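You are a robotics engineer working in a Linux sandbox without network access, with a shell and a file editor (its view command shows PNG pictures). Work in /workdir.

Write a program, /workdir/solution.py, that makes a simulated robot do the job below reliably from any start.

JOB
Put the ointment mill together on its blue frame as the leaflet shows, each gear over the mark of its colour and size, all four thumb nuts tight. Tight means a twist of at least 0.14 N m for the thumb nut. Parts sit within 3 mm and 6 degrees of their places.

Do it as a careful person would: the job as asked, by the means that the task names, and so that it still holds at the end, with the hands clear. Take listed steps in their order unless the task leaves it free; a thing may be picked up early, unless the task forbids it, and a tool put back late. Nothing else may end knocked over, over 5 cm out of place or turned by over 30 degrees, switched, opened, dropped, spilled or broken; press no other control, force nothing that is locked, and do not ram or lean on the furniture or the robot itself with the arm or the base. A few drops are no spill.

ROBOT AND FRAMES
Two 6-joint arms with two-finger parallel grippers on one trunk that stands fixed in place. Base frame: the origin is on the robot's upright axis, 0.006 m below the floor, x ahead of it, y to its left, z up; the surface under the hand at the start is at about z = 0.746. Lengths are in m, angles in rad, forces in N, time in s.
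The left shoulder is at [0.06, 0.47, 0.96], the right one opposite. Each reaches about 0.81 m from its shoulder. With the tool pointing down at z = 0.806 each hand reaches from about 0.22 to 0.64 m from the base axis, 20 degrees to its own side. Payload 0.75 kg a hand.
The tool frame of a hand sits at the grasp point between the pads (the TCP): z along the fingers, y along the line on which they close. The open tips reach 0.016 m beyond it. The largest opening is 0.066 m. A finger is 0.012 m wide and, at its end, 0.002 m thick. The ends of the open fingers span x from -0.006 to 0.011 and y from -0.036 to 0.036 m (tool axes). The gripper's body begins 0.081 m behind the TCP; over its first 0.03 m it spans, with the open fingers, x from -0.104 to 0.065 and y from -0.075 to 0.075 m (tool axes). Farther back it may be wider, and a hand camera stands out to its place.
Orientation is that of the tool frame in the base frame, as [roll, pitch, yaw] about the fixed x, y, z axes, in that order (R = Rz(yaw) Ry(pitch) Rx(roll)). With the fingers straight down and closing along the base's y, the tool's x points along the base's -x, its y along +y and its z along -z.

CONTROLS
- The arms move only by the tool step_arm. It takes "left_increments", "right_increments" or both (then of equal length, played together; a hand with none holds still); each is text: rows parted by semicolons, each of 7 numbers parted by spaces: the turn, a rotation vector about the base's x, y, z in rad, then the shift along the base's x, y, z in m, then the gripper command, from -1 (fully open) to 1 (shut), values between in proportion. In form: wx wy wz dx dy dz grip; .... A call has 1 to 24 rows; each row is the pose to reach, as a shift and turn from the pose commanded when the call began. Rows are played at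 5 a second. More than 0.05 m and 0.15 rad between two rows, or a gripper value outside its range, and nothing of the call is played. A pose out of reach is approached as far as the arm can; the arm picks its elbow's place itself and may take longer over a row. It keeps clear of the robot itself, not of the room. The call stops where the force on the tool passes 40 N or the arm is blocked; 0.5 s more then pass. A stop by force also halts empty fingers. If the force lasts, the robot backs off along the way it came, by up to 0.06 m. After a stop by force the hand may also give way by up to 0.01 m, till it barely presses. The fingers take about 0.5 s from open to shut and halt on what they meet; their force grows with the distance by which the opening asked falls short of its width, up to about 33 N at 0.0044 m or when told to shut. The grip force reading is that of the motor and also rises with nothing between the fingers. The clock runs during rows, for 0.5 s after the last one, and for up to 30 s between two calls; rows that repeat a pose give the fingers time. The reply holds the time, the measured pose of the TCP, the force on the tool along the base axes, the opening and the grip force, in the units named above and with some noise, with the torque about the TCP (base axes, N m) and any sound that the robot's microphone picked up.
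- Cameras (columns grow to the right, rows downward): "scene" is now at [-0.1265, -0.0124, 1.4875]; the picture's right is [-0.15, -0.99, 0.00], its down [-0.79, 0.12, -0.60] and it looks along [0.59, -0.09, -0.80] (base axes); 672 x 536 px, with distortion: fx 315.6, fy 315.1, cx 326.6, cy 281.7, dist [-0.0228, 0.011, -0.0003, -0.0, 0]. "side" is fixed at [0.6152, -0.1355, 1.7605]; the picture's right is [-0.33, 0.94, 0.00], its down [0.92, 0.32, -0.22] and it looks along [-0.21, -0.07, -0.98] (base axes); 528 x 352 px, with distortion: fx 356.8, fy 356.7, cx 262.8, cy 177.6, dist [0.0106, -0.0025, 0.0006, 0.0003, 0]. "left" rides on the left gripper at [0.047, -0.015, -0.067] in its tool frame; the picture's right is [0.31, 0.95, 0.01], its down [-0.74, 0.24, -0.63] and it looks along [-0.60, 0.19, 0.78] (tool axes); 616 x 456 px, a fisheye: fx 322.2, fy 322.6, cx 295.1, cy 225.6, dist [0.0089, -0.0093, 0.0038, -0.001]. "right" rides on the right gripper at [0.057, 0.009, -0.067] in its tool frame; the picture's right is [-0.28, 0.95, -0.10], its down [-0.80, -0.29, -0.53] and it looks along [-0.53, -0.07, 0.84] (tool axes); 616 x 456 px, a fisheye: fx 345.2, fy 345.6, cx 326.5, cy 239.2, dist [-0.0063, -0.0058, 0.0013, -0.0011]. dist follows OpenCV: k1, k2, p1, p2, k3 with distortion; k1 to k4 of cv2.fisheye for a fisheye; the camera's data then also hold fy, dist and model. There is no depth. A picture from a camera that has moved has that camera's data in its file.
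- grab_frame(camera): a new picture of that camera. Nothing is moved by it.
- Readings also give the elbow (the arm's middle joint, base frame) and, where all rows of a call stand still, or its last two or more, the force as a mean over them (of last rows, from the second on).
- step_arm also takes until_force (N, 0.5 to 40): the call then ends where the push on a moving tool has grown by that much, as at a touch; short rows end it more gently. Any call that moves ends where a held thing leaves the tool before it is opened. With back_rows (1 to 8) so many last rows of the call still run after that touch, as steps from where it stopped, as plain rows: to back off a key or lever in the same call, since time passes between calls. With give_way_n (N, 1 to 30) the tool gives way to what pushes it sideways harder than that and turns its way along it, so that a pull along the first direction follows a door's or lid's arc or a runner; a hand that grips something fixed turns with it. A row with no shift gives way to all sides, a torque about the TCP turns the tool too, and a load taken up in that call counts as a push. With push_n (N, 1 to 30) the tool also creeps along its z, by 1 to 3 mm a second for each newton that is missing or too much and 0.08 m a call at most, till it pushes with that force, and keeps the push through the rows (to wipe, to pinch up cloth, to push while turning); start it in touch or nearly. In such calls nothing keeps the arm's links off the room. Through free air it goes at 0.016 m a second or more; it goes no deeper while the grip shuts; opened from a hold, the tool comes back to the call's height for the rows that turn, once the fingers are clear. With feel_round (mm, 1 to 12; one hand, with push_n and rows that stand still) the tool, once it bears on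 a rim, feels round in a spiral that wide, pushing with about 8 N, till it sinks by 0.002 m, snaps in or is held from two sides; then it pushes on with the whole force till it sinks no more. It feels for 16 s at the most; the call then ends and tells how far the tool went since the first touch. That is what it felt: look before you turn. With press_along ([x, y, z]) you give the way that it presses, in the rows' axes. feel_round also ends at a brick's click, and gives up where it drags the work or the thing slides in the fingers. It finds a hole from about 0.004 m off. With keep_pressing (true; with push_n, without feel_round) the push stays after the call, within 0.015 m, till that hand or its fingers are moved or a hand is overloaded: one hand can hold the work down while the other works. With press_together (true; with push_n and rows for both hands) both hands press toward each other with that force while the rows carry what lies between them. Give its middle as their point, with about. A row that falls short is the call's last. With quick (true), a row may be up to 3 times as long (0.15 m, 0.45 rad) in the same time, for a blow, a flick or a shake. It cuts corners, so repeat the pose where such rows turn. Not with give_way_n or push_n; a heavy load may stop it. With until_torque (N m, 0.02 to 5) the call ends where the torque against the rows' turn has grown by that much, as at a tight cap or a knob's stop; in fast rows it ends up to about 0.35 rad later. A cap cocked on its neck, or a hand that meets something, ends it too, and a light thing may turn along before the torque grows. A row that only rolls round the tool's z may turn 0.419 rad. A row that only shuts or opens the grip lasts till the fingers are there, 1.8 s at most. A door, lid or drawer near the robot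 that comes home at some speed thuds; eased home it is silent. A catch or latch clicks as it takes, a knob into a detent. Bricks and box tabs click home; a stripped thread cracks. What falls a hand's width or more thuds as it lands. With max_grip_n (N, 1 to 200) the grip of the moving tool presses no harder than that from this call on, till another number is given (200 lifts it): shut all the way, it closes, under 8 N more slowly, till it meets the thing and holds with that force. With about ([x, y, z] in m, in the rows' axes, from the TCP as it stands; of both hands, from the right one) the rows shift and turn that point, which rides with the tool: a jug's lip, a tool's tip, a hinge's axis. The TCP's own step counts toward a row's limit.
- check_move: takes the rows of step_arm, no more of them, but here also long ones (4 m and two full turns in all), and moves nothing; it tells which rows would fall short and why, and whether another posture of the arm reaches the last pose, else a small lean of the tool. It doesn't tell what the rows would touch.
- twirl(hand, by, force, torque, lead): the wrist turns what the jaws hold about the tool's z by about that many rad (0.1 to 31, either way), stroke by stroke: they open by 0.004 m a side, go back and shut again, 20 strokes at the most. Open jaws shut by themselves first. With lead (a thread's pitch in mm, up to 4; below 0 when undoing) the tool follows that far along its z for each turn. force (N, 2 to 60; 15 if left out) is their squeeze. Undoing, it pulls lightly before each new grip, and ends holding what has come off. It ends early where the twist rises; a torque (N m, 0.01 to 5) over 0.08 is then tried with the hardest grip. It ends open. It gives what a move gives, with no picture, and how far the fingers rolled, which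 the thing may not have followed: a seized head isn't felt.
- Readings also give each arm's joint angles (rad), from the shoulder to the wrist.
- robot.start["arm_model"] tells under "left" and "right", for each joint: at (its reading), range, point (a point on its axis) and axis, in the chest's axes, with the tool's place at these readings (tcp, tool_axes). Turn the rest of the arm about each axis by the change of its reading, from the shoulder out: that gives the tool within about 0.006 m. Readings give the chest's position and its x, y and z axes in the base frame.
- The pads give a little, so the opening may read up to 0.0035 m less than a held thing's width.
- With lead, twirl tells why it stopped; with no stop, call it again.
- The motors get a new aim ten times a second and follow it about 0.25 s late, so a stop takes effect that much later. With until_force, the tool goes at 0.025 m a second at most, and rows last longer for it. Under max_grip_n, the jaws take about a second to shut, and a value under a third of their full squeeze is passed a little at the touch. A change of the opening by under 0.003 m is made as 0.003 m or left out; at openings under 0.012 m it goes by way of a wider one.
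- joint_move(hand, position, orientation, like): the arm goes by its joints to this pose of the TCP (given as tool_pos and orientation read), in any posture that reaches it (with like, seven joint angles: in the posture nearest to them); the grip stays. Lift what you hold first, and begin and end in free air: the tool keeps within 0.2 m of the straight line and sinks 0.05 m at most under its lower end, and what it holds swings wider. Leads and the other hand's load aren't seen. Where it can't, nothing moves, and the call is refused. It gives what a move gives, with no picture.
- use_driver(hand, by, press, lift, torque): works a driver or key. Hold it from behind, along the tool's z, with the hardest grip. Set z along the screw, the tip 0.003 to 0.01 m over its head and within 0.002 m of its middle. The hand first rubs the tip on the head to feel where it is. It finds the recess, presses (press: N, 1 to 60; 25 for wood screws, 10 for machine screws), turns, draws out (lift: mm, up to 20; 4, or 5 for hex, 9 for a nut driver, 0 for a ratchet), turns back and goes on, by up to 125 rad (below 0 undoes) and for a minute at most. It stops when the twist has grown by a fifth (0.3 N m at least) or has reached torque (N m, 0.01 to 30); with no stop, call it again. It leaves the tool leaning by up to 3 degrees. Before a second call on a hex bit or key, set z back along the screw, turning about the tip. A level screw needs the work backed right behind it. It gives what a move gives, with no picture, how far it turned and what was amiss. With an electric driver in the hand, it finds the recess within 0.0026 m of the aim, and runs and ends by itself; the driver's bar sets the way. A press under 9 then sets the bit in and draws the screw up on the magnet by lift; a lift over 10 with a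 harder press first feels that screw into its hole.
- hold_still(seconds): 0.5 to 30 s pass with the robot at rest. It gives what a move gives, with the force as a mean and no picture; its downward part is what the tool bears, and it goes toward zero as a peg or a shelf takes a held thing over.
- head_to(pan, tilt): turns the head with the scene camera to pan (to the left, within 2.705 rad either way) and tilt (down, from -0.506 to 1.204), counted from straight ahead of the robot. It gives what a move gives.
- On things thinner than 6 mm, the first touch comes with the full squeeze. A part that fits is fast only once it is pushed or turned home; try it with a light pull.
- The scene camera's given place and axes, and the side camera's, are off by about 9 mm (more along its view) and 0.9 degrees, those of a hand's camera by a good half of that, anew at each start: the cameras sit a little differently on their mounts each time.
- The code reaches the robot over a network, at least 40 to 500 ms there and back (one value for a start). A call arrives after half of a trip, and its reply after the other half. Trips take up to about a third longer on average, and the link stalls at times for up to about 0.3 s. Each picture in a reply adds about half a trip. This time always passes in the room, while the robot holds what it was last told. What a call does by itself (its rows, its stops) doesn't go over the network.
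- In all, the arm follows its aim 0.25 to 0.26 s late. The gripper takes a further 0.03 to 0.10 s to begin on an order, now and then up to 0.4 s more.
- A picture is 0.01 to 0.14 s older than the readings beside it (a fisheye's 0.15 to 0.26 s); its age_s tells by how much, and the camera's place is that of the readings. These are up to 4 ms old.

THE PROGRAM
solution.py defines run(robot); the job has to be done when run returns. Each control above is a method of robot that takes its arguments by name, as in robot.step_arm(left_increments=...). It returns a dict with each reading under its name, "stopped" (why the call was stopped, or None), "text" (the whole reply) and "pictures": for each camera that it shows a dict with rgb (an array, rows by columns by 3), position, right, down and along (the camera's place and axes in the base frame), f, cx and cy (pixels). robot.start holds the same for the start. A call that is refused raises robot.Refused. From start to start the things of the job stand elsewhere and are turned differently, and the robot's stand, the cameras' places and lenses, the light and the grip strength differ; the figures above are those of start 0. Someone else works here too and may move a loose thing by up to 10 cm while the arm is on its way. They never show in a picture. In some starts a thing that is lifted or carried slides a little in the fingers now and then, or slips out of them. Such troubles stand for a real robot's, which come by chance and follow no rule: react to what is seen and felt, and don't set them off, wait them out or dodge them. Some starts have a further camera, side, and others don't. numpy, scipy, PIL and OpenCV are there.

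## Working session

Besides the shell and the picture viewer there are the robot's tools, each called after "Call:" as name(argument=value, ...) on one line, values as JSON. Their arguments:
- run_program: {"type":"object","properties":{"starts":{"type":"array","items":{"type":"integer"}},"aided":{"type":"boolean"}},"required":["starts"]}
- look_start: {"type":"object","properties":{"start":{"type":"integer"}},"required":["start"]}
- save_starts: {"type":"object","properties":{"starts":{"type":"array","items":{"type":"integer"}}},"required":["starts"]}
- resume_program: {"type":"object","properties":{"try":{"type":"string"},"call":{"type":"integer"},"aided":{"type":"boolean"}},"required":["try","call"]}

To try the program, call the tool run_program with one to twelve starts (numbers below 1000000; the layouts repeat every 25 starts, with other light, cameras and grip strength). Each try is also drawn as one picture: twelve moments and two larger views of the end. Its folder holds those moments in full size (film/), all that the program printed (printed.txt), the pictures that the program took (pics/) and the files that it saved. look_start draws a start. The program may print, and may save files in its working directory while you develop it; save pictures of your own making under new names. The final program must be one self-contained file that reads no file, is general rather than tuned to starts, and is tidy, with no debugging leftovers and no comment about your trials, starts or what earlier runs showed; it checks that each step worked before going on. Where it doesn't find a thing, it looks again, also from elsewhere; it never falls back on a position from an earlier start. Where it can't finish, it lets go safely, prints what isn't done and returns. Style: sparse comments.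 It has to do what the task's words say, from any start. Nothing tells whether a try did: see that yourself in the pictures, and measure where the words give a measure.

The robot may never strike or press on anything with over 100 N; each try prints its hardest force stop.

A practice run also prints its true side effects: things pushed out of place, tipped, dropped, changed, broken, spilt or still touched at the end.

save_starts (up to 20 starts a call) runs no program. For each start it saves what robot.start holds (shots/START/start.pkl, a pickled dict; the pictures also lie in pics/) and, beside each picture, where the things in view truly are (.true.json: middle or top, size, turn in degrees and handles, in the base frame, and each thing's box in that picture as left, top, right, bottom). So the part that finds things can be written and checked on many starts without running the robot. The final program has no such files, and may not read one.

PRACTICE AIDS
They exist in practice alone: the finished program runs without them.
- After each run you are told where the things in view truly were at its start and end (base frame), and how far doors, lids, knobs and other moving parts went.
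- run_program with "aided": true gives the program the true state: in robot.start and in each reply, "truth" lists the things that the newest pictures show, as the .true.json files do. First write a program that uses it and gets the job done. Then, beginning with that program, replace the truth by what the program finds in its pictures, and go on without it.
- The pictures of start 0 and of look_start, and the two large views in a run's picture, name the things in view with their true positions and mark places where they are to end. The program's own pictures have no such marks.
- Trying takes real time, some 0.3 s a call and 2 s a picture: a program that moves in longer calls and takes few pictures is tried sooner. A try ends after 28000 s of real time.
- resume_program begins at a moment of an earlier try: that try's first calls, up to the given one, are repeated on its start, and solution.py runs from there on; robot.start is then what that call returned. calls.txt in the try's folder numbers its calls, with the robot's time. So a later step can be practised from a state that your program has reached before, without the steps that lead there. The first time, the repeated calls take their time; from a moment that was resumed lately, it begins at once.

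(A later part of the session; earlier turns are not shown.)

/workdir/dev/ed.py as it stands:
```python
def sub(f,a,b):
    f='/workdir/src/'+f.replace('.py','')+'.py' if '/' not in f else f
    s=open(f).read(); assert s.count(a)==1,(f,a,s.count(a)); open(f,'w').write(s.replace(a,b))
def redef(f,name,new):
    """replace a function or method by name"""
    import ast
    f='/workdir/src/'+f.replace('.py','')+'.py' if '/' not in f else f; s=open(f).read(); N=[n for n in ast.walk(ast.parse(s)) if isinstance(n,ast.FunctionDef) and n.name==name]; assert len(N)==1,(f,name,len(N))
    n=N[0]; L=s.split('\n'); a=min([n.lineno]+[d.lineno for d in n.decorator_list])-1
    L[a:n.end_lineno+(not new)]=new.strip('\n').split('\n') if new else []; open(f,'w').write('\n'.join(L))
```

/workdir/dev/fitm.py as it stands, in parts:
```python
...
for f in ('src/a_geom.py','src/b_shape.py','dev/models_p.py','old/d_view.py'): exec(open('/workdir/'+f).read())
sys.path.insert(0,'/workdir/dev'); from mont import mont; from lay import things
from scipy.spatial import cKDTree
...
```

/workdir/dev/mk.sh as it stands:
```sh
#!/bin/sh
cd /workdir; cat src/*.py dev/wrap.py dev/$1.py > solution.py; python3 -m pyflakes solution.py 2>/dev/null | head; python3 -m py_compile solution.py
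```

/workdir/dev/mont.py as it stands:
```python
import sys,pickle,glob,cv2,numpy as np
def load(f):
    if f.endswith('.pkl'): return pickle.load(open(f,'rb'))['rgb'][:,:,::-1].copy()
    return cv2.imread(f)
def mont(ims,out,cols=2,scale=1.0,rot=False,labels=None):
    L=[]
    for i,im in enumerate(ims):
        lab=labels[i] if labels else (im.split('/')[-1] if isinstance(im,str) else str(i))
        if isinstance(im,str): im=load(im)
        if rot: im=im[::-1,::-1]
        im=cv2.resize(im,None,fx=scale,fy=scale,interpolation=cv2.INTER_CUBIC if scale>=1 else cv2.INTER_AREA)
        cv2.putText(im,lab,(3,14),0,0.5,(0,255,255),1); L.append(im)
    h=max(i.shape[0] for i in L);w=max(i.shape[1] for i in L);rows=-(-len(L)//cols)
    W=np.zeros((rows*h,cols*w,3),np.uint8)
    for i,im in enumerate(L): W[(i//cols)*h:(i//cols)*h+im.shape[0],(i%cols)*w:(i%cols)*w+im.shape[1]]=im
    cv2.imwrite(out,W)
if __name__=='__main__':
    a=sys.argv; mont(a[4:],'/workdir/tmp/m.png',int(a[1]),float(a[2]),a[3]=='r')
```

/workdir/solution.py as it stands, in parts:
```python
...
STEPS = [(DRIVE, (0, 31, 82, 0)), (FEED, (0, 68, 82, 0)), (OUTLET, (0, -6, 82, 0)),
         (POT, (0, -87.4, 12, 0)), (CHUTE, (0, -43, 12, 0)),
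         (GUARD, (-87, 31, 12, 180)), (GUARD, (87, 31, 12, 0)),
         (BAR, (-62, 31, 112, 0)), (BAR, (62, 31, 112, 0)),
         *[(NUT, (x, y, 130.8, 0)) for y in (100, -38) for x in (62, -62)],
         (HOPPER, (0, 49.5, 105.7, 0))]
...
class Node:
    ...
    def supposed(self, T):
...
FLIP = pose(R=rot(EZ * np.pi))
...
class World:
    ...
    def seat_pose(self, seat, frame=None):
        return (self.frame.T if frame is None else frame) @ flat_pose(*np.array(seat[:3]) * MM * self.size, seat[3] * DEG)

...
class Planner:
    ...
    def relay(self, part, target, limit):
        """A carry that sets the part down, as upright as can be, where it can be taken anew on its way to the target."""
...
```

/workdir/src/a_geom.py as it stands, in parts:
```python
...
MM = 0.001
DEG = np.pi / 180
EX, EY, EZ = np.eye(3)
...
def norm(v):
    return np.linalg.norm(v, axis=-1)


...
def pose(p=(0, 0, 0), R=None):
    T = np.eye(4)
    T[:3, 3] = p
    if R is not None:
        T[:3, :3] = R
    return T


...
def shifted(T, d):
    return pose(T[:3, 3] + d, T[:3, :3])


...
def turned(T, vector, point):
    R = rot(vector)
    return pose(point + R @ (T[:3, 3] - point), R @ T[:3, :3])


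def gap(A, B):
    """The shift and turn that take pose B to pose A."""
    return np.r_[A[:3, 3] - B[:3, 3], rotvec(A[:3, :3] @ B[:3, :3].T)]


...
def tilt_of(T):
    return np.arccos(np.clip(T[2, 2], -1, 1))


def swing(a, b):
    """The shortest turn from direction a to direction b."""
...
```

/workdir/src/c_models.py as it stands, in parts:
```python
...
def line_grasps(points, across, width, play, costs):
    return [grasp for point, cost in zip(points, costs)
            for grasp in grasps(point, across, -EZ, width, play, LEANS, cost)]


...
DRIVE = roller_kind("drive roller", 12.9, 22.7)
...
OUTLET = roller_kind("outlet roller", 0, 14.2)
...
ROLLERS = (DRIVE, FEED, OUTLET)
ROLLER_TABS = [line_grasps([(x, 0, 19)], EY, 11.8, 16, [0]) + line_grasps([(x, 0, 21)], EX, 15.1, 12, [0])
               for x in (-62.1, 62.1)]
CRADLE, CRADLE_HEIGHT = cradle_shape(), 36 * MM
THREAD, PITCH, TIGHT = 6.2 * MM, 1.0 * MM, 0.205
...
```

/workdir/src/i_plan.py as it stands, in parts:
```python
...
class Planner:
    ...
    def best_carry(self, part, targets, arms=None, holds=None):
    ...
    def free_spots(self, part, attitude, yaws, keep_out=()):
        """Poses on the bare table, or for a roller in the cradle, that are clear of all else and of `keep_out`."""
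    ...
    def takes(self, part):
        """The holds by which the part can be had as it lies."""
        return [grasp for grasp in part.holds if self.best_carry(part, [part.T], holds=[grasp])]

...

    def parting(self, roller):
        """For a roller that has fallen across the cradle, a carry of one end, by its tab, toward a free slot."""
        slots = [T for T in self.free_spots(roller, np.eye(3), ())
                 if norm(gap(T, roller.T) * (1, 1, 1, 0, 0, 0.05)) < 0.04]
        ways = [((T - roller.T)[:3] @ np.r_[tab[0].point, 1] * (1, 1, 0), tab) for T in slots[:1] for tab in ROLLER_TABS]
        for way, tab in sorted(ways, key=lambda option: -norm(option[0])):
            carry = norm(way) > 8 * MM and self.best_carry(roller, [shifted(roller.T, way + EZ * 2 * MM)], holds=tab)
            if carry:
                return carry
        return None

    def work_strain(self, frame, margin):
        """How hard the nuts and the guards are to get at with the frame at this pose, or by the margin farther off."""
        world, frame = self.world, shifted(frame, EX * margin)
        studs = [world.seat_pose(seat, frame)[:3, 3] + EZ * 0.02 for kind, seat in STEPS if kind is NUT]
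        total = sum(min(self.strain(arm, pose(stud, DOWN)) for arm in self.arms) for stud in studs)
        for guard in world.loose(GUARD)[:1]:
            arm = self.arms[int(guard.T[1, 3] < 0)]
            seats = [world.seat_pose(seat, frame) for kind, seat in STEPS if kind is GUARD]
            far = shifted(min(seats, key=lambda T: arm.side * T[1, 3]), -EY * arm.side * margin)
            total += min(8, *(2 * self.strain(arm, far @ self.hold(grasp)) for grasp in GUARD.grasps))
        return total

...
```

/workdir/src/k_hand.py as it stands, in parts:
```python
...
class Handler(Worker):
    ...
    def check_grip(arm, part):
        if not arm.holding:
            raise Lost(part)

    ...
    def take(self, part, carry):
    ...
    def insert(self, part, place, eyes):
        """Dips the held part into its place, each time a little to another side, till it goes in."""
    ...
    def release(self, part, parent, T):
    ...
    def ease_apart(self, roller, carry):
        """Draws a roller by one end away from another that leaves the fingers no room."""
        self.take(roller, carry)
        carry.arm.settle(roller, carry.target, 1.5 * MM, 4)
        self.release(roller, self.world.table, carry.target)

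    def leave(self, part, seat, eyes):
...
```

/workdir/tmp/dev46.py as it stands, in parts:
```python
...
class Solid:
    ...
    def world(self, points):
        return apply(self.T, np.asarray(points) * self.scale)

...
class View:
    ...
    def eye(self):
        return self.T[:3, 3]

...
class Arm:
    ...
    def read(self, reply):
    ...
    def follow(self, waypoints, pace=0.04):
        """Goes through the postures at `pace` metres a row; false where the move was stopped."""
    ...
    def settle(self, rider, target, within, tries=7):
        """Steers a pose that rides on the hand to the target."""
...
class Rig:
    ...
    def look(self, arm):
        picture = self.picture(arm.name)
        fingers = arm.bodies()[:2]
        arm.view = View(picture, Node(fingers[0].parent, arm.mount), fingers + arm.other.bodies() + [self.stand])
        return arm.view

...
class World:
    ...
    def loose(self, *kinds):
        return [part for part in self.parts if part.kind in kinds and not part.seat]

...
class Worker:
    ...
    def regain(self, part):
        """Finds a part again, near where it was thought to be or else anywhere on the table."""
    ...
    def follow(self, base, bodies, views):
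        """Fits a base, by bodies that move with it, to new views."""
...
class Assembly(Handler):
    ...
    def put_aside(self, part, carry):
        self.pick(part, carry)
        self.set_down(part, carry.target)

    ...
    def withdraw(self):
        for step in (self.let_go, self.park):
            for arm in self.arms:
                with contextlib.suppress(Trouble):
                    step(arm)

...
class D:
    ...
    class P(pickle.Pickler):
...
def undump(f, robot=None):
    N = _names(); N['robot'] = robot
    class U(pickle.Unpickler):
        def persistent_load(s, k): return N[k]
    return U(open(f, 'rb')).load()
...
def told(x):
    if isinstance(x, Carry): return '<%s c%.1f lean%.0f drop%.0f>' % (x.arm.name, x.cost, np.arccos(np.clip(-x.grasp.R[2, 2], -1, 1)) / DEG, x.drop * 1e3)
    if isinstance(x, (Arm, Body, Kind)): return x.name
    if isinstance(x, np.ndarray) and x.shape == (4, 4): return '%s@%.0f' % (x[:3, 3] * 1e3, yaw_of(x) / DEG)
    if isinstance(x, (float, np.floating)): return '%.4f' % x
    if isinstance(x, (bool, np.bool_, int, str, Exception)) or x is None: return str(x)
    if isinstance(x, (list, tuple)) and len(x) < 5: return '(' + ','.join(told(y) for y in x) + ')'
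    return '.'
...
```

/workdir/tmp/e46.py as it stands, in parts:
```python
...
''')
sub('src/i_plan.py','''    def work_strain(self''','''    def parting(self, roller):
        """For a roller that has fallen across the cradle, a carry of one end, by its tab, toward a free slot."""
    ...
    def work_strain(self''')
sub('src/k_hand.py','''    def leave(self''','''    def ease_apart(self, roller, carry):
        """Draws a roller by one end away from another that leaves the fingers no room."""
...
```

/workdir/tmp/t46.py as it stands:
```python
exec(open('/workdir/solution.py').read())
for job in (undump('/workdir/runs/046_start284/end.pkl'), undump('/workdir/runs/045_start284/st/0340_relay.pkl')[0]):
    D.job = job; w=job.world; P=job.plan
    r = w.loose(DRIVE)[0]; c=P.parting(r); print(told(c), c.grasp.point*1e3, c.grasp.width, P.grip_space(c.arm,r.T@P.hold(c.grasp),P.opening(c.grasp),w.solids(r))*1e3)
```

```bash
cd /workdir && cp tmp/final_045.py solution.py; d=runs/047_start284; grep -v "=best_carry" $d/log.txt | awk '!/=track drive/ || length($0)<120' | grep -v "track drive roller 0.00" | cut -c1-150 | sed 's/  */ /g' | head -44; R=$d/ov; ls $R; python3 dev/mont.py 2 0.7 n $(ls $R/* | sed -n 2,5p)
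```

```text
 112 0 ease_apart drive roller <left c0.1 lean32 drop0>
 112 0 reach_for drive roller <left c0.1 lean32 drop0>
 113 242 =travel left [503.9 154.3 858.9]@-10 [-5. 2.8 4.2 0.8 1. -0.2]
 117 246 =settle True 2 [-0.1 -0.9 -1. -0.8 -0.3 0. ] b [ 3 -17 -11 0 2 0] q3 1.10
 122 251 =settle True 3 [ 0.3 0.5 -0.3 -0.5 -0.3 0.1] b [ 3 -18 -11 1 -3 1] q3 1.10
 123 252 =settle False 1 [-0.3 -0.1 -0.1 -0.4 -0.4 -0.1] b [ 3 -19 -11 2 -4 1] q3 1.09
 124 253 =settle True 1 [-0.4 -0.2 0.6 -0.4 -0.6 -0.2] b [ 3 -18 -11 3 -4 -2] q3 1.09
 124 253 =settle True 0 [-0.4 -0.2 0.6 -0.4 -0.6 -0.2] b [ 3 -18 -11 3 -4 -2] q3 1.09
 125 254 =set_grip left 0.00 14.20
 129 259 =settle False 4 [-6.3 -9.6 2. -0.1 -0.6 -1.6] b [ 33 -12 -15 5 -7 -23] q3 0.87
 129 259 release drive roller . [559. 88.1 779.9]@-98
 131 262 =set_grip left 25.01 25.20
 132 264 regain drive roller
 132 264 search_table drive roller
 133 266 =travel left [468.5 155.7 992.9]@-30 [ 2.6 1.6 -7.5 1.3 1.5 0.3]
 136 272 =travel left [390.5 25.9 950.5]@-67 [-2.4 2.6 4.6 1. 0.7 0.1]
 140 280 =travel left [545.7 250.2 964.1]@7 [-1.6 1.2 -7.1 1. 1.9 -0.3]
 142 281 =track feed roller 0.84 ['0.85/491'] moved [23.3 -6.3 0.1 -0.1 -0. -3.2] 
 142 281 =track outlet roller 0.40 ['0.40/566'] moved [-0.6 -2.8 -3.3 0.8 3.4 -3.6] 
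 142 281 =track drive roller 0.46 ['0.54/744', 'p0.61'] moved [-1.5 -0.5 2.9 0.6 2.8 2.1] 
 142 281 =track drive roller 0.48 ['0.55/746', 'p0.61'] moved [-1.7 -0.4 3.4 1.3 6. 2. ] 
 142 281 =track drive roller 0.50 ['0.55/748', 'p0.61'] moved [ 3.2 -0.4 -8.3 1.3 6. 2. ] 
 142 281 =track drive roller 0.50 ['0.55/750', 'p0.63'] moved [ 0.1 0. -0.4 0.1 0.3 0. ] 
 142 281 =track drive roller 0.49 ['0.55/750', 'p0.62'] moved [-0. -0. 0. 0. 0.4 0. ] 
 142 281 =find drive roller [542.2 82.8 778. ]@-101
 142 281 slow find 94.72
 142 281 ease_apart drive roller <left c0.1 lean48 drop0>
 142 281 reach_for drive roller <left c0.1 lean48 drop0>
 143 316 =travel left [526.7 144.6 855.8]@-11 [-5. 5.5 4.9 0.8 1. 0.3]
 146 319 =settle True 1 [-0.8 0.8 0.5 -0.4 -0.6 -0.1] b [ 0 -20 -9 -1 -5 4] q3 0.93
 149 322 =settle True 1 [-0.8 -0. 1.1 -0.9 -0.7 -0.2] b [ 0 -17 -14 0 0 3] q3 0.92
 150 323 =settle False 1 [-0.7 0.5 -0.3 -0.3 -0.5 -0.2] b [ 0 -15 -18 0 3 2] q3 0.91
 151 324 =settle True 1 [-0.8 -0.2 0.8 -0.4 -0.7 -0.3] b [ 0 -15 -18 1 1 -1] q3 0.91
 151 324 =settle True 0 [-0.8 -0.2 0.8 -0.4 -0.7 -0.3] b [ 0 -15 -18 1 1 -1] q3 0.91
 152 325 =set_grip left 0.00 14.20
 156 329 =settle False 4 [-7.9 -8.8 1.1 -0.6 -0.5 -1.1] b [ 30 -15 -12 6 -18 -9] q3 0.86
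 156 329 release drive roller . [559.4 87. 780. ]@-101
 158 332 =set_grip left 25.01 25.20
 159 334 regain drive roller
 159 334 search_table drive roller
 160 336 =travel left [468.9 154.6 992.9]@-30 [ 1.7 1. -6.5 1.4 1.5 0.1]
 163 341 =travel left [390.9 24.8 950.5]@-67 [-3.2 2.9 4.3 1. 0.9 -0.1]
 167 350 =travel left [546. 249.1 964.1]@7 [-1.4 -0.5 -7. 0.8 2.1 -0.2]
 169 351 =track feed roller 0.83 ['0.84/514'] moved [ 3.8 0.2 -0.1 -0.1 -0.2 -1.4] 
0115_left.jpg
0119_left.jpg
0135_left.jpg
0138_left.jpg
0142_left.jpg
0145_left.jpg
0148_left.jpg
0162_left.jpg
0165_left.jpg
0169_left.jpg
```

View /workdir/tmp/m.png

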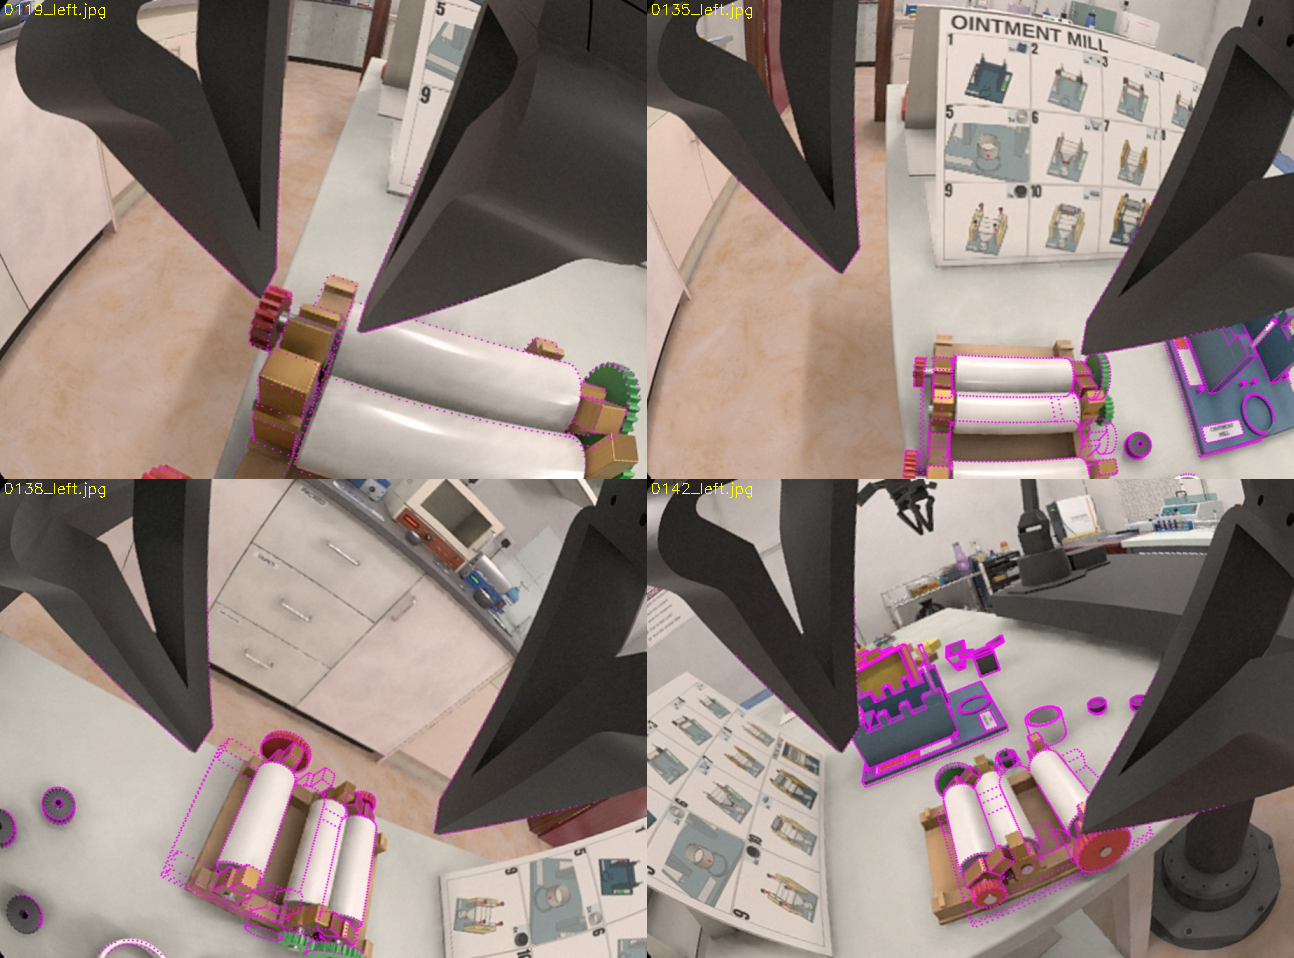

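```bash
cd /workdir && sed -n 1,124p src/j_work.py
```

```text
# ---------------------------------------------------------------- moving about and looking

class Worker:
    """Moves the arms through free air and keeps the belief up to date."""

    def __init__(self, robot):
        self.world = World()
        self.belief = self.world.belief
        self.rig = Rig(robot, self.belief)
        self.arms = self.rig.arms
        self.plan = Planner(self.world, self.arms)

    def travel(self, arm, goal):
        for pace in np.array([1, 0.6, 0.4, 0.3]) * (0.028 if arm.load else 0.042):
            route = self.plan.route(arm, goal)
            if goal is not arm.parking and arm.other.grip and self.plan.crosses(arm, [arm.q] + route):
                self.park(arm.other)
            free = arm.follow(route, pace)
            for either in self.arms:
                if either.load and not either.holding:
                    raise Lost(either.load)
            if free and arm.ease():
                return arm.anchor() if arm.adrift and not arm.load else None
        raise Trouble(f"the {arm.name} arm doesn't get through")

    def park(self, arm):
        if norm(gap(arm.parking, arm.hand.T)[:3]) > 0.04:
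            self.travel(arm, arm.parking)

    def look_from(self, arm, T):
        arm.grip = WIDEST
        self.travel(arm, T)
        return self.rig.look(arm)

    def look_over(self, x, y, count=1):
        """Views of a place on the table by the hand on that side."""
        arm = self.arms[int(y < 0)]
        return [self.look_from(arm, T) for T in self.plan.tour(arm, np.array([x, y, self.world.height]), count)]

    def spot_frame(self):
        """Finds the frame roughly with the head's camera."""
        world, rest = self.world, pose(EZ * self.world.height)
        frame = Part(FRAME, world, rest)
        for pan, tilt, least in ((-0.1, 0.93, 0.72), (0.25, 0.8, 0.7), (-0.45, 0.8, 0.65), (0.0, 0.95, 0.5)):
            self.rig.turn_head(pan, tilt)
            view = self.rig.overview()
            world.doubt(frame, 8 * MM, 3 * DEG)
            before = self.belief.snapshot()
            peaks = scan([view], frame, rest, ((0.34, 0.76), (-0.36, 0.2)), [])
            if world.track(frame, [view], least, [T for _, T in peaks[:10]]):
                (x, y), yaw = frame.T[:2, 3], yaw_of(frame.T)
                self.belief.restore(before)
                frame.hang(world.table, flat_pose(x, y, world.height, yaw))
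                world.doubt(frame, 0.017, 3 * DEG)
                world.frame = frame
                return view
        raise Trouble("the frame is not to be seen")

    def calibrate(self, views, overview):
        """Learns the cameras' mounts from the fingers, and the arms' errors from the frame."""
        world, belief = self.world, self.belief
        for arm in self.arms:
            fit(belief, [(v, finger) for v in views if v.camera.offset is arm.mount for finger in v.blockers[:2]])
            belief.loosen(arm.mount, [0.3 * MM] * 3 + [0] * 3)
        for view in views:
            belief.start(view.camera.parent.offset, view.camera.parent.parent.slack())
        prior, good = belief.cov, []
        for view in views * 2:
            if view not in good and world.track(world.frame, [view]):
                good.append(view)
        if any(sum(view.camera.offset is arm.mount for view in good) < 3 for arm in self.arms):
            raise Trouble("the hands' cameras don't show the frame clearly")
        belief.cov = prior
        fit(belief, [(view, world.frame) for view in good], search=False)
        for settled in (world.scale, world.table.offset, *(arm.mount for arm in self.arms)):
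            belief.fix(settled)
        belief.start(overview.camera.offset, [8 * MM, 8 * MM, 12 * MM] + [0.9 * DEG] * 3)
        fit(belief, [(overview, world.frame)])

    def survey(self):
        world = self.world
        for arm in self.arms:
            self.park(arm)
        overview, near, wide = self.spot_frame(), [], []
        middle = world.frame.T[:3, 3]
        for arm in self.arms:
            near += [self.look_from(arm, T) for T in self.plan.tour(arm, middle + EZ * 0.04, 6)]
            for ahead, aside, slant in ((0.05, 0.27, 30), (-0.16, 0.22, 20)):
                target = middle + (ahead, aside * arm.side - 0.02, 0)
                wide.append(self.look_from(arm, outlook(arm, target, 0.38, 17, slant, 0)))
            self.park(arm)
        self.calibrate(near + wide, overview)
        for kind in KIT:
            world.find(kind, [overview] + wide + near[::2], count=self.missing(kind))
        for view in near + wide:
            self.belief.drop(view.camera.parent.offset)
        for kind in KIT:
            self.search_table(kind)
        world.bound(overview)

    def missing(self, kind):
        return sum(k is kind for k, _ in STEPS) - sum(part.kind is kind for part in self.world.parts)

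    def search_table(self, wanted):
        """Looks the table over for the parts of one kind, from where one was last seen, and notes others that it finds."""
        world, around = self.world, self.world.last_seen.get(wanted)
        places = [np.array(place) for place in itertools.product((0.34, 0.58), (0.24, 0.02, -0.2, -0.42))]
        if around is None:
            rounds = [(place, 3, fallen) for fallen in (False, True) for place in places]
        else:
            places.sort(key=lambda place: norm(place - around))
            rounds = [(around, 3, True), (around, 6, True)] + [(place, 3, True) for place in places]
        for turn, (place, count, fallen) in enumerate(rounds + [(place, 6, True) for place in places]):
            # A part that is still missing may lie under another, and show once that is gone.
            if not self.missing(wanted) or (around is not None and turn > 1 and world.loose(wanted)):
                return
            views = self.look_over(*place, count)
            if place is around:
                world.review(views, around)
            for kind in filter(self.missing, KIT):
                world.find(kind, views, np.c_[place - 0.14, place + 0.14], self.missing(kind), fallen)
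        if self.missing(wanted):
            raise LookupError(f"the {wanted.name} is not to be found")
```

```bash
cd /workdir && grep -n "def swing\|def turned" -A5 src/a_geom.py; cat > tmp/e48.py <<'E'
import sys,re; sys.path.insert(0,'dev')
from ed import sub
s=open('src/i_plan.py').read(); a=s.index('    def parting'); b=s.index('    def work_strain')
s=s[:a]+'''    def parting(self, roller):
        """For a roller that has fallen across the cradle, a carry that swings one end, by its tab, over a free slot."""
        options = []
        for slot, (x, holds) in itertools.product(self.free_spots(roller, np.eye(3), ()), ROLLER_TABS.items()):
            end, pivot, goal = ((T @ pose(EX * along * MM))[:3, 3] for T, along in ((roller.T, x), (roller.T, -x), (slot, x)))
            way = (goal - end) * (1, 1, 0)
            if 8 * MM < norm(way) < 0.04:
                target = turned(roller.T, swing(end - pivot, end + way - pivot), pivot)
                options.append(self.best_carry(roller, [shifted(target, EZ * 3 * MM)], holds=holds))
        return min(filter(None, options), key=lambda carry: carry.cost, default=None)

'''+s[b:]
open('src/i_plan.py','w').write(s)
sub('src/k_hand.py','''        self.take(roller, carry)
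        carry.arm.settle(roller, carry.target, 1.5 * MM, 4)
        self.release(roller, self.world.table, carry.target)
''','''        arm, world = carry.arm, self.world
        self.take(roller, carry)
        for T, height in ((roller.T, 0.015), (carry.target, 0.012), (carry.target, 0)):
            arm.settle(roller, shifted(T, EZ * height), 2 * MM, 3)
            self.check_grip(arm, roller)
        self.release(roller, world.table, carry.target)
        if world.cradled:
            self.follow(world.cradle, world.cradled, [self.rig.look(arm)])
''')
E
python3 tmp/e48.py
python3 - <<'E'
import sys; sys.path.insert(0,'/workdir/dev')
from ed import sub
sub('/workdir/src/c_models.py','''ROLLER_TABS = [line_grasps([(x, 0, 19)], EY, 11.8, 16, [0]) + line_grasps([(x, 0, 21)], EX, 15.1, 12, [0])
               for x in (-62.1, 62.1)]
''','''ROLLER_TABS = {x: line_grasps([(x, 0, 19)], EY, 11.8, 16, [0]) + line_grasps([(x, 0, 21)], EX, 15.1, 12, [0])
               for x in (-62.1, 62.1)}
''')
E
cat > dev/s8.py <<'E'
def scenario(robot):
    job = undump('/workdir/runs/046_start284/end.pkl', robot); D.job = job; D.n = 112; w = job.world; o = w.loose(OUTLET)[0]
    for _ in range(3):
        r = w.loose(DRIVE)[0]; n = len(job.plan.takes(r)); print('takes', n, told(r.T), round(tilt_of(r.T) / DEG), 'apart', round(norm(gap(r.T, o.T)[:3]) * 1e3))
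        c = job.plan.parting(r); print(told(c))
        if not c or n or _ == 2: break
        job.ease_apart(r, c); job.regain(r)
    c = job.plan.best_carry(r, job.plan.free_spots(r, np.eye(3), ()), holds=r.holds); print(told(c))
    if c: job.put_aside(r, c)
    job.withdraw()
E
dev/mk.sh s8; python3 tmp/t46.py
```

```text
81:def turned(T, vector, point):
82-    R = rot(vector)
83-    return pose(point + R @ (T[:3, 3] - point), R @ T[:3, :3])
84-
85-
86-def gap(A, B):
--
106:def swing(a, b):
107-    """The shortest turn from direction a to direction b."""
108-    axis = np.cross(a, b)
109-    if norm(axis) < 1e-9:
110-        return np.zeros(3) if a @ b > 0 else np.pi * unit(np.cross(a, np.eye(3)[np.argmin(abs(a))]))
111-    return unit(axis) * np.arctan2(norm(axis), a @ b)
   0     0 =best_carry drive roller <left c0.1 lean32 drop0>
   0     0 =best_carry drive roller None
<left c0.1 lean32 drop0> [-62.1   0.   21. ] 0.0151 4.0
   0     0 =best_carry drive roller <left c0.0 lean8 drop0>
   0     0 =best_carry drive roller <left c0.7 lean24 drop0>
<left c0.0 lean8 drop0> [-62.1   0.   21. ] 0.0151 4.0
```

Call:
resume_program(try="046_start284", call=112)

```text
start 284: the program ran to its end; ended at 362 s after 63 calls; force stops 0; side effects: none; picture: runs/048_start284/film.png
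truly, at the start (base frame, m): mill frame middle [0.51, -0.201, 0.802], turned -103.0 degrees; drive roller middle [0.595, 0.073, 0.777], turned -99.0 degrees; feed roller middle [0.481, 0.098, 0.777], turned -99.0 degrees; outlet roller middle [0.536, 0.075, 0.779], turned -99.0 degrees; clamp bar middle [0.561, -0.341, 0.75], turned -106.0 degrees; gear guard middle [0.534, -0.451, 0.796], turned -78.0 degrees; clamp bar middle [0.569, -0.395, 0.75], turned -99.0 degrees; gear guard middle [0.559, -0.507, 0.796], turned 85.0 degrees; hopper middle [0.359, -0.446, 0.76], turned -109.0 degrees; outlet chute middle [0.342, -0.323, 0.774], turned -15.0 degrees; catch pot middle [0.391, -0.028, 0.755], turned -61.0 degrees; thumb nut middle [0.278, 0.027, 0.747], turned 180.0 degrees; thumb nut middle [0.311, 0.063, 0.747], turned -177.0 degrees; thumb nut middle [0.316, -0.017, 0.747], turned 177.0 degrees; thumb nut middle [0.459, -0.015, 0.747], turned -173.0 degrees; roller cradle middle [0.537, 0.082, 0.753], turned -99.0 degrees
truly, at the end (base frame, m): mill frame middle [0.51, -0.201, 0.802], turned -103.0 degrees; drive roller middle [0.552, 0.096, 0.78], turned 89.0 degrees; feed roller middle [0.432, 0.12, 0.777], turned -98.0 degrees; outlet roller middle [0.487, 0.097, 0.779], turned -98.0 degrees; clamp bar middle [0.561, -0.341, 0.75], turned -106.0 degrees; gear guard middle [0.534, -0.451, 0.796], turned -78.0 degrees; clamp bar middle [0.569, -0.395, 0.75], turned -99.0 degrees; gear guard middle [0.559, -0.507, 0.796], turned 85.0 degrees; hopper middle [0.359, -0.446, 0.76], turned -109.0 degrees; outlet chute middle [0.342, -0.323, 0.774], turned -15.0 degrees; catch pot middle [0.391, -0.028, 0.755], turned -61.0 degrees; thumb nut middle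 [0.278, 0.027, 0.747], turned 180.0 degrees; thumb nut middle [0.311, 0.063, 0.747], turned -177.0 degrees; thumb nut middle [0.316, -0.017, 0.747], turned 177.0 degrees; thumb nut middle [0.459, -0.015, 0.747], turned -173.0 degrees; epidermis block middle [0.413, -0.579, 0.749], turned -64.0 degrees
takes 0 [520.1  93.5 777.9]@-98 43 apart 33
<left c0.1 lean32 drop0>
takes 47 [533.5  92.1 778. ]@-109 42 apart 47
None
<left c3.5 lean35 drop10>
calls 175 wall 243 cpu 101 MB 250
```

```bash
cd /workdir; cat src/*.py > solution.py; d=runs/048_start284; grep -v "=best_carry" $d/log.txt | sed -n '/put_aside/,$p' | cut -c1-150 | sed 's/  */ /g' | tail -16; cat > tmp/t48.py <<'E'
exec(open('/workdir/runs/048_start284/solution.py').read())
import glob
job = undump(sorted(glob.glob('/workdir/runs/048_start284/st/*best_carry.pkl'))[-1])[0]; D.job = job; w=job.world; P=job.plan
F = undump('/workdir/runs/045_start284/st/0340_relay.pkl')[0].world.frame.T
r = w.loose(DRIVE)[0]; print(told(r.T), tilt_of(r.T)/DEG)
with w.frame.supposed(F):
    c=P.best_carry(r,[w.seat_pose(STEPS[0][1])]); print(told(c))
E
python3 tmp/t48.py
```

```text
 156 331 =settle True 1 [-0.6 -0.3 -1. -0.2 0. -0.1] b [ -2 -18 -12 3 1 -2] q3 0.64
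 156 331 =settle True 0 [-0.6 -0.3 -1. -0.2 0. -0.1] b [ -2 -18 -12 3 1 -2] q3 0.64
 157 332 =set_grip left 0.00 32.60
 160 336 =track drive roller 0.79 ['0.83/126'] moved [ 0.3 0.5 -0.5 -0.2 -0.6 0.7] 
 160 336 set_down drive roller [546.3 90.1 774.6]@82
 162 347 =travel left [539.9 73.2 800.1]@83 [-1.7 2.9 29.1 0.7 1.1 0.6]
 164 348 =track drive roller 0.72 ['0.75/127'] moved [ 0.2 -0.2 -0.2 -0.3 -0.2 -0.1] 
 165 349 =settle True 1 [-0. 0.4 0.2 -0.1 0.4 -0. ] b [ 0 -27 -2 9 -8 -1] q3 1.03
 169 353 =sink 4 [ 2.3 -0.8 6.8 -0.7 -0.2 -0.1]
 169 353 release drive roller cradle [548.7 89.3 774.6]@82
 171 355 =set_grip left 36.58 36.70
 174 358 =track drive roller 0.75 ['0.78/130'] moved [ 4.4 -0.5 1.9 -3.2 0.1 5.8] 
 174 358 withdraw
 174 358 let_go left
 174 358 let_go right
 175 362 =travel left [ 330. 450. 1060.]@0 [ 0.7 0. -0.9 0.4 0.6 -0.4]
[533.5  92.1 778. ]@-109 41.97707027265959
   0     0 =best_carry drive roller None
None
```

```bash
cd /workdir && cat >> tmp/t48.py <<'E'
D.out=open('/dev/null','w')
with w.frame.supposed(F):
    c=P.relay(r,w.seat_pose(STEPS[0][1]),np.inf); print('relay',told(c), c and told(c.target))
job = undump('/workdir/runs/048_start284/end.pkl'); D.job = job; w=job.world; P=job.plan; r = w.loose(DRIVE)[0]
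with w.frame.supposed(F):
    c=P.best_carry(r,[w.seat_pose(STEPS[0][1])]); print('after',told(r.T), told(c))
    c=P.relay(r,w.seat_pose(STEPS[0][1]),np.inf); print('relay',told(c), c and told(c.target))
E
python3 tmp/t48.py; cat > dev/static.py <<'E'
import ast,re,sys
s=open('/workdir/solution.py').read(); t=ast.parse(s)
names=set()
for n in ast.walk(t):
    if isinstance(n,(ast.FunctionDef,ast.ClassDef)): names.add(n.name)
    if isinstance(n,ast.Name) and isinstance(n.ctx,ast.Store): names.add(n.id)
    if isinstance(n,(ast.Import,ast.ImportFrom)): names|={a.asname or a.name for a in n.names}
print('unused',[n for n in names if len(re.findall(r'\b'+re.escape(n)+r'\b',s))<2 and not n.startswith('__')])
print('long',[(i+1,len(l)) for i,l in enumerate(s.split('\n')) if len(l)>125]); print('lines',s.count('\n'))
print([l.strip() for l in s.split('\n') if re.search(r'print\(|open\(|pickle|truth|imwrite|import ',l)])
E
python3 dev/static.py
```

```text
[533.5  92.1 778. ]@-109 41.97707027265959
   0     0 =best_carry drive roller None
None
relay <left c3.3 lean51 drop0> [546.3  90.1 774.6]@-98
after [552.5  88.9 775.8]@88 None
relay None None
unused ['run']
long [(1846, 126)]
lines 2621
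['import contextlib', 'import copy', 'import itertools', 'from collections import namedtuple', 'import cv2', 'import numpy as np', 'from scipy.spatial import ConvexHull', 'from scipy.spatial.transform import Rotation', 'print(f"Giving up: {trouble}.")', 'print(f"Not done: {undone}." if undone else "The mill is together and its four thumb nuts are tight.")']
```

```bash
cd /workdir && python3 - <<'E'
import sys; sys.path.insert(0,'/workdir/dev')
from ed import sub
sub('/workdir/src/i_plan.py','''            end, pivot, goal = ((T @ pose(EX * along * MM))[:3, 3] for T, along in ((roller.T, x), (roller.T, -x), (slot, x)))
''','''            end, pivot, goal = ((T @ pose(EX * x * MM))[:3, 3] for T in (roller.T, roller.T @ FLIP, slot))
''')
E
grep -n "FLIP =" src/*.py; dev/mk.sh s8; python3 tmp/t46.py | grep -v best_carry; cat src/*.py > solution.py; cp solution.py tmp/final_049.py; rm -rf tmp/src_049; cp -r src tmp/src_049; python3 dev/static.py | head -3
```

```text
src/h_world.py:7:FLIP = pose(R=rot(EZ * np.pi))
<left c0.1 lean32 drop0> [-62.1   0.   21. ] 0.0151 4.0
<left c0.0 lean8 drop0> [-62.1   0.   21. ] 0.0151 4.0
unused ['run']
long []
lines 2621
```

Call:
run_program(starts=[298,299,300,301,302,303])

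```text
start 298: the program ran to its end; ended at 1519 s after 1121 calls; force stops 0; side effects: none; picture: runs/049_start298/film.png
truly, at the start (base frame, m): mill frame middle [0.528, 0.018, 0.796], turned -97.0 degrees; drive roller middle [0.655, 0.234, 0.77], turned -96.0 degrees; feed roller middle [0.54, 0.252, 0.77], turned -95.0 degrees; outlet roller middle [0.597, 0.233, 0.772], turned -95.0 degrees; clamp bar middle [0.581, -0.139, 0.742], turned -99.0 degrees; gear guard middle [0.621, -0.243, 0.789], turned -105.0 degrees; clamp bar middle [0.59, -0.189, 0.742], turned -103.0 degrees; gear guard middle [0.571, -0.32, 0.789], turned 76.0 degrees; hopper middle [0.307, -0.224, 0.752], turned -96.0 degrees; outlet chute middle [0.416, -0.13, 0.767], turned -11.0 degrees; catch pot middle [0.375, 0.066, 0.748], turned -97.0 degrees; thumb nut middle [0.459, 0.193, 0.74], turned 173.0 degrees; thumb nut middle [0.375, 0.198, 0.74], turned 151.0 degrees; thumb nut middle [0.331, 0.156, 0.74], turned 166.0 degrees; thumb nut middle [0.486, 0.261, 0.74], turned -135.0 degrees; roller cradle middle [0.597, 0.24, 0.746], turned -95.0 degrees
truly, at the end (base frame, m): mill frame middle [0.327, 0.004, 0.796], turned -84.0 degrees; drive roller middle [0.357, 0.006, 0.813], turned -84.0 degrees; feed roller middle [0.39, 0.016, 0.813], turned -84.0 degrees; outlet roller middle [0.322, -0.004, 0.815], turned -84.0 degrees; clamp bar middle [0.351, 0.065, 0.848], turned -84.0 degrees; gear guard middle [0.364, -0.075, 0.801], turned -84.0 degrees; clamp bar middle [0.362, -0.051, 0.848], turned -84.0 degrees; gear guard middle [0.349, 0.088, 0.801], turned 96.0 degrees; hopper middle [0.375, 0.01, 0.852], turned -84.0 degrees; outlet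 chute middle [0.282, -0.001, 0.778], turned -84.0 degrees; catch pot middle [0.246, -0.005, 0.759], turned 137.0 degrees; thumb nut middle [0.297, -0.058, 0.857], turned -23.0 degrees; thumb nut middle [0.426, -0.045, 0.857], turned 32.0 degrees; thumb nut middle [0.286, 0.058, 0.857], turned -114.0 degrees; thumb nut middle [0.415, 0.071, 0.857], turned 44.0 degrees; fat block middle [0.413, -0.474, 0.748], turned -89.0 degrees
The mill is together and its four thumb nuts are tight.

start 299: the program ran to its end; ended at 1629 s after 1168 calls; force stops 0; side effects: none; picture: runs/049_start299/film.png
truly, at the start (base frame, m): mill frame middle [0.52, -0.096, 0.794], turned -95.0 degrees; drive roller middle [0.687, 0.115, 0.768], turned -94.0 degrees; feed roller middle [0.569, 0.13, 0.768], turned -94.0 degrees; outlet roller middle [0.628, 0.112, 0.77], turned -94.0 degrees; clamp bar middle [0.582, -0.271, 0.74], turned -98.0 degrees; gear guard middle [0.527, -0.373, 0.788], turned -94.0 degrees; clamp bar middle [0.481, -0.32, 0.74], turned -79.0 degrees; gear guard middle [0.614, -0.421, 0.788], turned 107.0 degrees; hopper middle [0.323, -0.264, 0.75], turned -63.0 degrees; outlet chute middle [0.332, -0.123, 0.765], turned -12.0 degrees; catch pot middle [0.326, 0.025, 0.745], turned -107.0 degrees; thumb nut middle [0.408, 0.1, 0.738], turned -169.0 degrees; thumb nut middle [0.348, 0.169, 0.738], turned -160.0 degrees; thumb nut middle [0.32, 0.09, 0.738], turned 145.0 degrees; thumb nut middle [0.448, 0.116, 0.738], turned 162.0 degrees; roller cradle middle [0.628, 0.119, 0.744], turned -94.0 degrees
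truly, at the end (base frame, m): mill frame middle [0.302, -0.049, 0.794], turned -89.0 degrees; drive roller middle [0.332, -0.05, 0.813], turned -89.0 degrees; feed roller middle [0.367, -0.04, 0.812], turned -89.0 degrees; outlet roller middle [0.296, -0.056, 0.814], turned -89.0 degrees; clamp bar middle [0.333, -0.107, 0.848], turned -89.0 degrees; gear guard middle [0.333, -0.132, 0.8], turned -89.0 degrees; clamp bar middle [0.331, 0.011, 0.848], turned -89.0 degrees; gear guard middle [0.331, 0.035, 0.8], turned 91.0 degrees; hopper middle [0.35, -0.048, 0.852], turned -89.0 degrees; outlet chute middle [0.255, -0.049, 0.777], turned -89.0 degrees; catch pot middle [0.218, -0.051, 0.757], turned 125.0 degrees; thumb nut middle [0.399, -0.107, 0.857], turned 139.0 degrees; thumb nut middle [0.397, 0.012, 0.857], turned 39.0 degrees; thumb nut middle [0.266, -0.109, 0.857], turned 17.0 degrees; thumb nut middle [0.265, 0.01, 0.857], turned -25.0 degrees; epidermis block middle [0.383, -0.496, 0.739], turned -56.0 degrees
The mill is together and its four thumb nuts are tight.

start 300: the program ran to its end; ended at 1989 s after 1212 calls; force stops 0; side effects: none; picture: runs/049_start300/film.png
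truly, at the start (base frame, m): mill frame middle [0.499, -0.168, 0.81], turned -109.0 degrees; drive roller middle [0.61, 0.077, 0.784], turned -94.0 degrees; feed roller middle [0.492, 0.092, 0.783], turned -94.0 degrees; outlet roller middle [0.55, 0.073, 0.786], turned -94.0 degrees; clamp bar middle [0.595, -0.354, 0.756], turned -94.0 degrees; gear guard middle [0.57, -0.433, 0.803], turned -94.0 degrees; clamp bar middle [0.544, -0.392, 0.756], turned -91.0 degrees; gear guard middle [0.525, -0.488, 0.803], turned 89.0 degrees; hopper middle [0.319, -0.372, 0.766], turned -107.0 degrees; outlet chute middle [0.413, -0.332, 0.78], turned -3.0 degrees; catch pot middle [0.305, -0.049, 0.761], turned -65.0 degrees; thumb nut middle [0.312, 0.009, 0.753], turned -159.0 degrees; thumb nut middle [0.425, 0.017, 0.753], turned 169.0 degrees; thumb nut middle [0.334, 0.055, 0.753], turned -168.0 degrees; thumb nut middle [0.421, 0.107, 0.753], turned -163.0 degrees; roller cradle middle [0.55, 0.08, 0.759], turned -94.0 degrees
truly, at the end (base frame, m): mill frame middle [0.305, -0.089, 0.81], turned -95.0 degrees; drive roller middle [0.334, -0.092, 0.828], turned -95.0 degrees; feed roller middle [0.37, -0.087, 0.827], turned -95.0 degrees; outlet roller middle [0.298, -0.096, 0.83], turned -95.0 degrees; clamp bar middle [0.329, -0.15, 0.863], turned -95.0 degrees; gear guard middle [0.328, -0.174, 0.815], turned -95.0 degrees; clamp bar middle [0.339, -0.032, 0.863], turned -94.0 degrees; gear guard middle [0.341, -0.008, 0.815], turned 85.0 degrees; hopper middle [0.352, -0.092, 0.867], turned -95.0 degrees; outlet chute middle [0.258, -0.085, 0.792], turned -96.0 degrees; catch pot middle [0.222, -0.082, 0.772], turned -121.0 degrees; thumb nut middle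 [0.395, -0.156, 0.872], turned -12.0 degrees; thumb nut middle [0.264, -0.145, 0.872], turned -89.0 degrees; thumb nut middle [0.405, -0.038, 0.872], turned -169.0 degrees; thumb nut middle [0.273, -0.027, 0.872], turned -142.0 degrees; epidermis block middle [0.416, -0.554, 0.755], turned -43.0 degrees
The mill is together and its four thumb nuts are tight.

start 301: the program ran to its end; ended at 1573 s after 1164 calls; force stops 0; side effects: none; picture: runs/049_start301/film.png
truly, at the start (base frame, m): mill frame middle [0.504, -0.148, 0.799], turned -98.0 degrees; drive roller middle [0.674, 0.094, 0.774], turned -102.0 degrees; feed roller middle [0.563, 0.125, 0.774], turned -102.0 degrees; outlet roller middle [0.617, 0.099, 0.776], turned -102.0 degrees; clamp bar middle [0.598, -0.314, 0.747], turned -82.0 degrees; gear guard middle [0.545, -0.446, 0.793], turned -100.0 degrees; clamp bar middle [0.613, -0.38, 0.747], turned -77.0 degrees; gear guard middle [0.592, -0.518, 0.793], turned 73.0 degrees; hopper middle [0.283, -0.289, 0.757], turned -87.0 degrees; outlet chute middle [0.438, -0.338, 0.771], turned 9.0 degrees; catch pot middle [0.357, -0.073, 0.752], turned -90.0 degrees; thumb nut middle [0.392, 0.158, 0.745], turned 166.0 degrees; thumb nut middle [0.338, 0.069, 0.745], turned -143.0 degrees; thumb nut middle [0.397, 0.096, 0.745], turned 167.0 degrees; thumb nut middle [0.421, 0.04, 0.745], turned 140.0 degrees; roller cradle middle [0.618, 0.106, 0.751], turned -102.0 degrees
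truly, at the end (base frame, m): mill frame middle [0.311, -0.07, 0.799], turned -91.0 degrees; drive roller middle [0.34, -0.071, 0.817], turned -91.0 degrees; feed roller middle [0.374, -0.064, 0.816], turned -91.0 degrees; outlet roller middle [0.305, -0.077, 0.819], turned -91.0 degrees; clamp bar middle [0.339, -0.127, 0.851], turned -91.0 degrees; gear guard middle [0.338, -0.151, 0.804], turned -91.0 degrees; clamp bar middle [0.341, -0.012, 0.851], turned -91.0 degrees; gear guard middle [0.341, 0.01, 0.804], turned 89.0 degrees; hopper middle [0.358, -0.07, 0.855], turned -91.0 degrees; outlet chute middle [0.266, -0.069, 0.782], turned -91.0 degrees; catch pot middle [0.23, -0.067, 0.763], turned -1.0 degrees; thumb nut middle [0.405, -0.014, 0.86], turned 110.0 degrees; thumb nut middle [0.274, -0.126, 0.86], turned -162.0 degrees; thumb nut middle [0.402, -0.129, 0.86], turned -104.0 degrees; thumb nut middle [0.277, -0.012, 0.86], turned 162.0 degrees; epidermis block middle [0.372, -0.532, 0.746], turned -111.0 degrees
The mill is together and its four thumb nuts are tight.

start 302: the program ran to its end; ended at 2090 s after 1364 calls; force stops 0; side effects: none; picture: runs/049_start302/film.png
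truly, at the start (base frame, m): mill frame middle [0.608, -0.069, 0.796], turned -88.0 degrees; drive roller middle [0.692, 0.149, 0.771], turned 91.0 degrees; feed roller middle [0.576, 0.154, 0.77], turned -89.0 degrees; outlet roller middle [0.634, 0.141, 0.772], turned -90.0 degrees; clamp bar middle [0.58, -0.22, 0.743], turned -88.0 degrees; gear guard middle [0.576, -0.305, 0.79], turned -101.0 degrees; clamp bar middle [0.508, -0.255, 0.743], turned -89.0 degrees; gear guard middle [0.669, -0.391, 0.79], turned 84.0 degrees; hopper middle [0.381, -0.259, 0.753], turned -88.0 degrees; outlet chute middle [0.383, -0.141, 0.767], turned -10.0 degrees; catch pot middle [0.477, 0.152, 0.748], turned -104.0 degrees; thumb nut middle [0.315, 0.213, 0.741], turned -168.0 degrees; thumb nut middle [0.454, 0.239, 0.741], turned 148.0 degrees; thumb nut middle [0.391, 0.127, 0.741], turned -160.0 degrees; thumb nut middle [0.512, 0.224, 0.741], turned 155.0 degrees; roller cradle middle [0.634, 0.148, 0.747], turned -89.0 degrees
truly, at the end (base frame, m): mill frame middle [0.308, -0.03, 0.796], turned -91.0 degrees; drive roller middle [0.337, -0.031, 0.814], turned -91.0 degrees; feed roller middle [0.371, -0.024, 0.813], turned -91.0 degrees; outlet roller middle [0.302, -0.036, 0.815], turned -91.0 degrees; clamp bar middle [0.338, 0.028, 0.848], turned -91.0 degrees; gear guard middle [0.336, -0.111, 0.801], turned -91.0 degrees; clamp bar middle [0.336, -0.087, 0.848], turned -91.0 degrees; gear guard middle [0.339, 0.051, 0.801], turned 89.0 degrees; hopper middle [0.354, -0.029, 0.852], turned -91.0 degrees; outlet chute middle [0.263, -0.029, 0.779], turned -91.0 degrees; catch pot middle [0.226, -0.028, 0.759], turned 104.0 degrees; thumb nut middle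 [0.273, 0.029, 0.857], turned 158.0 degrees; thumb nut middle [0.402, 0.027, 0.857], turned 101.0 degrees; thumb nut middle [0.271, -0.087, 0.857], turned 153.0 degrees; thumb nut middle [0.4, -0.089, 0.857], turned -56.0 degrees; epidermis block middle [0.442, -0.448, 0.742], turned -94.0 degrees
The mill is together and its four thumb nuts are tight.

start 303: the program ran to its end; ended at 387 s after 195 calls; force stops 7, the hardest at 51 N; side effects: none; picture: runs/049_start303/film.png
truly, at the start (base frame, m): mill frame middle [0.58, -0.146, 0.799], turned -97.0 degrees; drive roller middle [0.693, 0.117, 0.773], turned -80.0 degrees; feed roller middle [0.575, 0.104, 0.773], turned -80.0 degrees; outlet roller middle [0.636, 0.1, 0.775], turned -80.0 degrees; clamp bar middle [0.491, -0.27, 0.745], turned -105.0 degrees; gear guard middle [0.597, -0.386, 0.792], turned -86.0 degrees; clamp bar middle [0.596, -0.325, 0.745], turned -80.0 degrees; gear guard middle [0.611, -0.467, 0.792], turned 93.0 degrees; hopper middle [0.402, -0.365, 0.755], turned -103.0 degrees; outlet chute middle [0.321, -0.236, 0.77], turned -37.0 degrees; catch pot middle [0.392, 0.035, 0.75], turned -85.0 degrees; thumb nut middle [0.377, 0.149, 0.743], turned 155.0 degrees; thumb nut middle [0.422, 0.219, 0.743], turned 155.0 degrees; thumb nut middle [0.468, 0.177, 0.743], turned 151.0 degrees; thumb nut middle [0.439, 0.103, 0.743], turned 144.0 degrees; roller cradle middle [0.635, 0.107, 0.749], turned -80.0 degrees
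truly, at the end (base frame, m): mill frame middle [0.58, -0.146, 0.799], turned -97.0 degrees; drive roller middle [0.693, 0.117, 0.773], turned -80.0 degrees; feed roller middle [0.575, 0.104, 0.773], turned -80.0 degrees; outlet roller middle [0.636, 0.1, 0.775], turned -80.0 degrees; clamp bar middle [0.491, -0.27, 0.745], turned -105.0 degrees; gear guard middle [0.597, -0.386, 0.792], turned -86.0 degrees; clamp bar middle [0.596, -0.325, 0.745], turned -80.0 degrees; gear guard middle [0.611, -0.467, 0.792], turned 93.0 degrees; hopper middle [0.402, -0.365, 0.755], turned -103.0 degrees; outlet chute middle [0.321, -0.236, 0.77], turned -37.0 degrees; catch pot middle [0.392, 0.035, 0.75], turned -85.0 degrees; thumb nut middle [0.377, 0.149, 0.743], turned 155.0 degrees; thumb nut middle [0.422, 0.219, 0.743], turned 155.0 degrees; thumb nut middle [0.47, 0.176, 0.743], turned 151.0 degrees; thumb nut middle [0.439, 0.103, 0.743], turned 144.0 degrees; epidermis block middle [0.384, -0.495, 0.744], turned -90.0 degrees
Giving up: the left hand can't get to its place.
Not done: fit the drive roller, fit the feed roller, fit the outlet roller, fit the pot, fit the chute, fit the guard, fit the guard, fit the clamp bar, fit the clamp bar, fit the thumb nut, fit the thumb nut, fit the thumb nut, fit the thumb nut, fit the hopper.
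```

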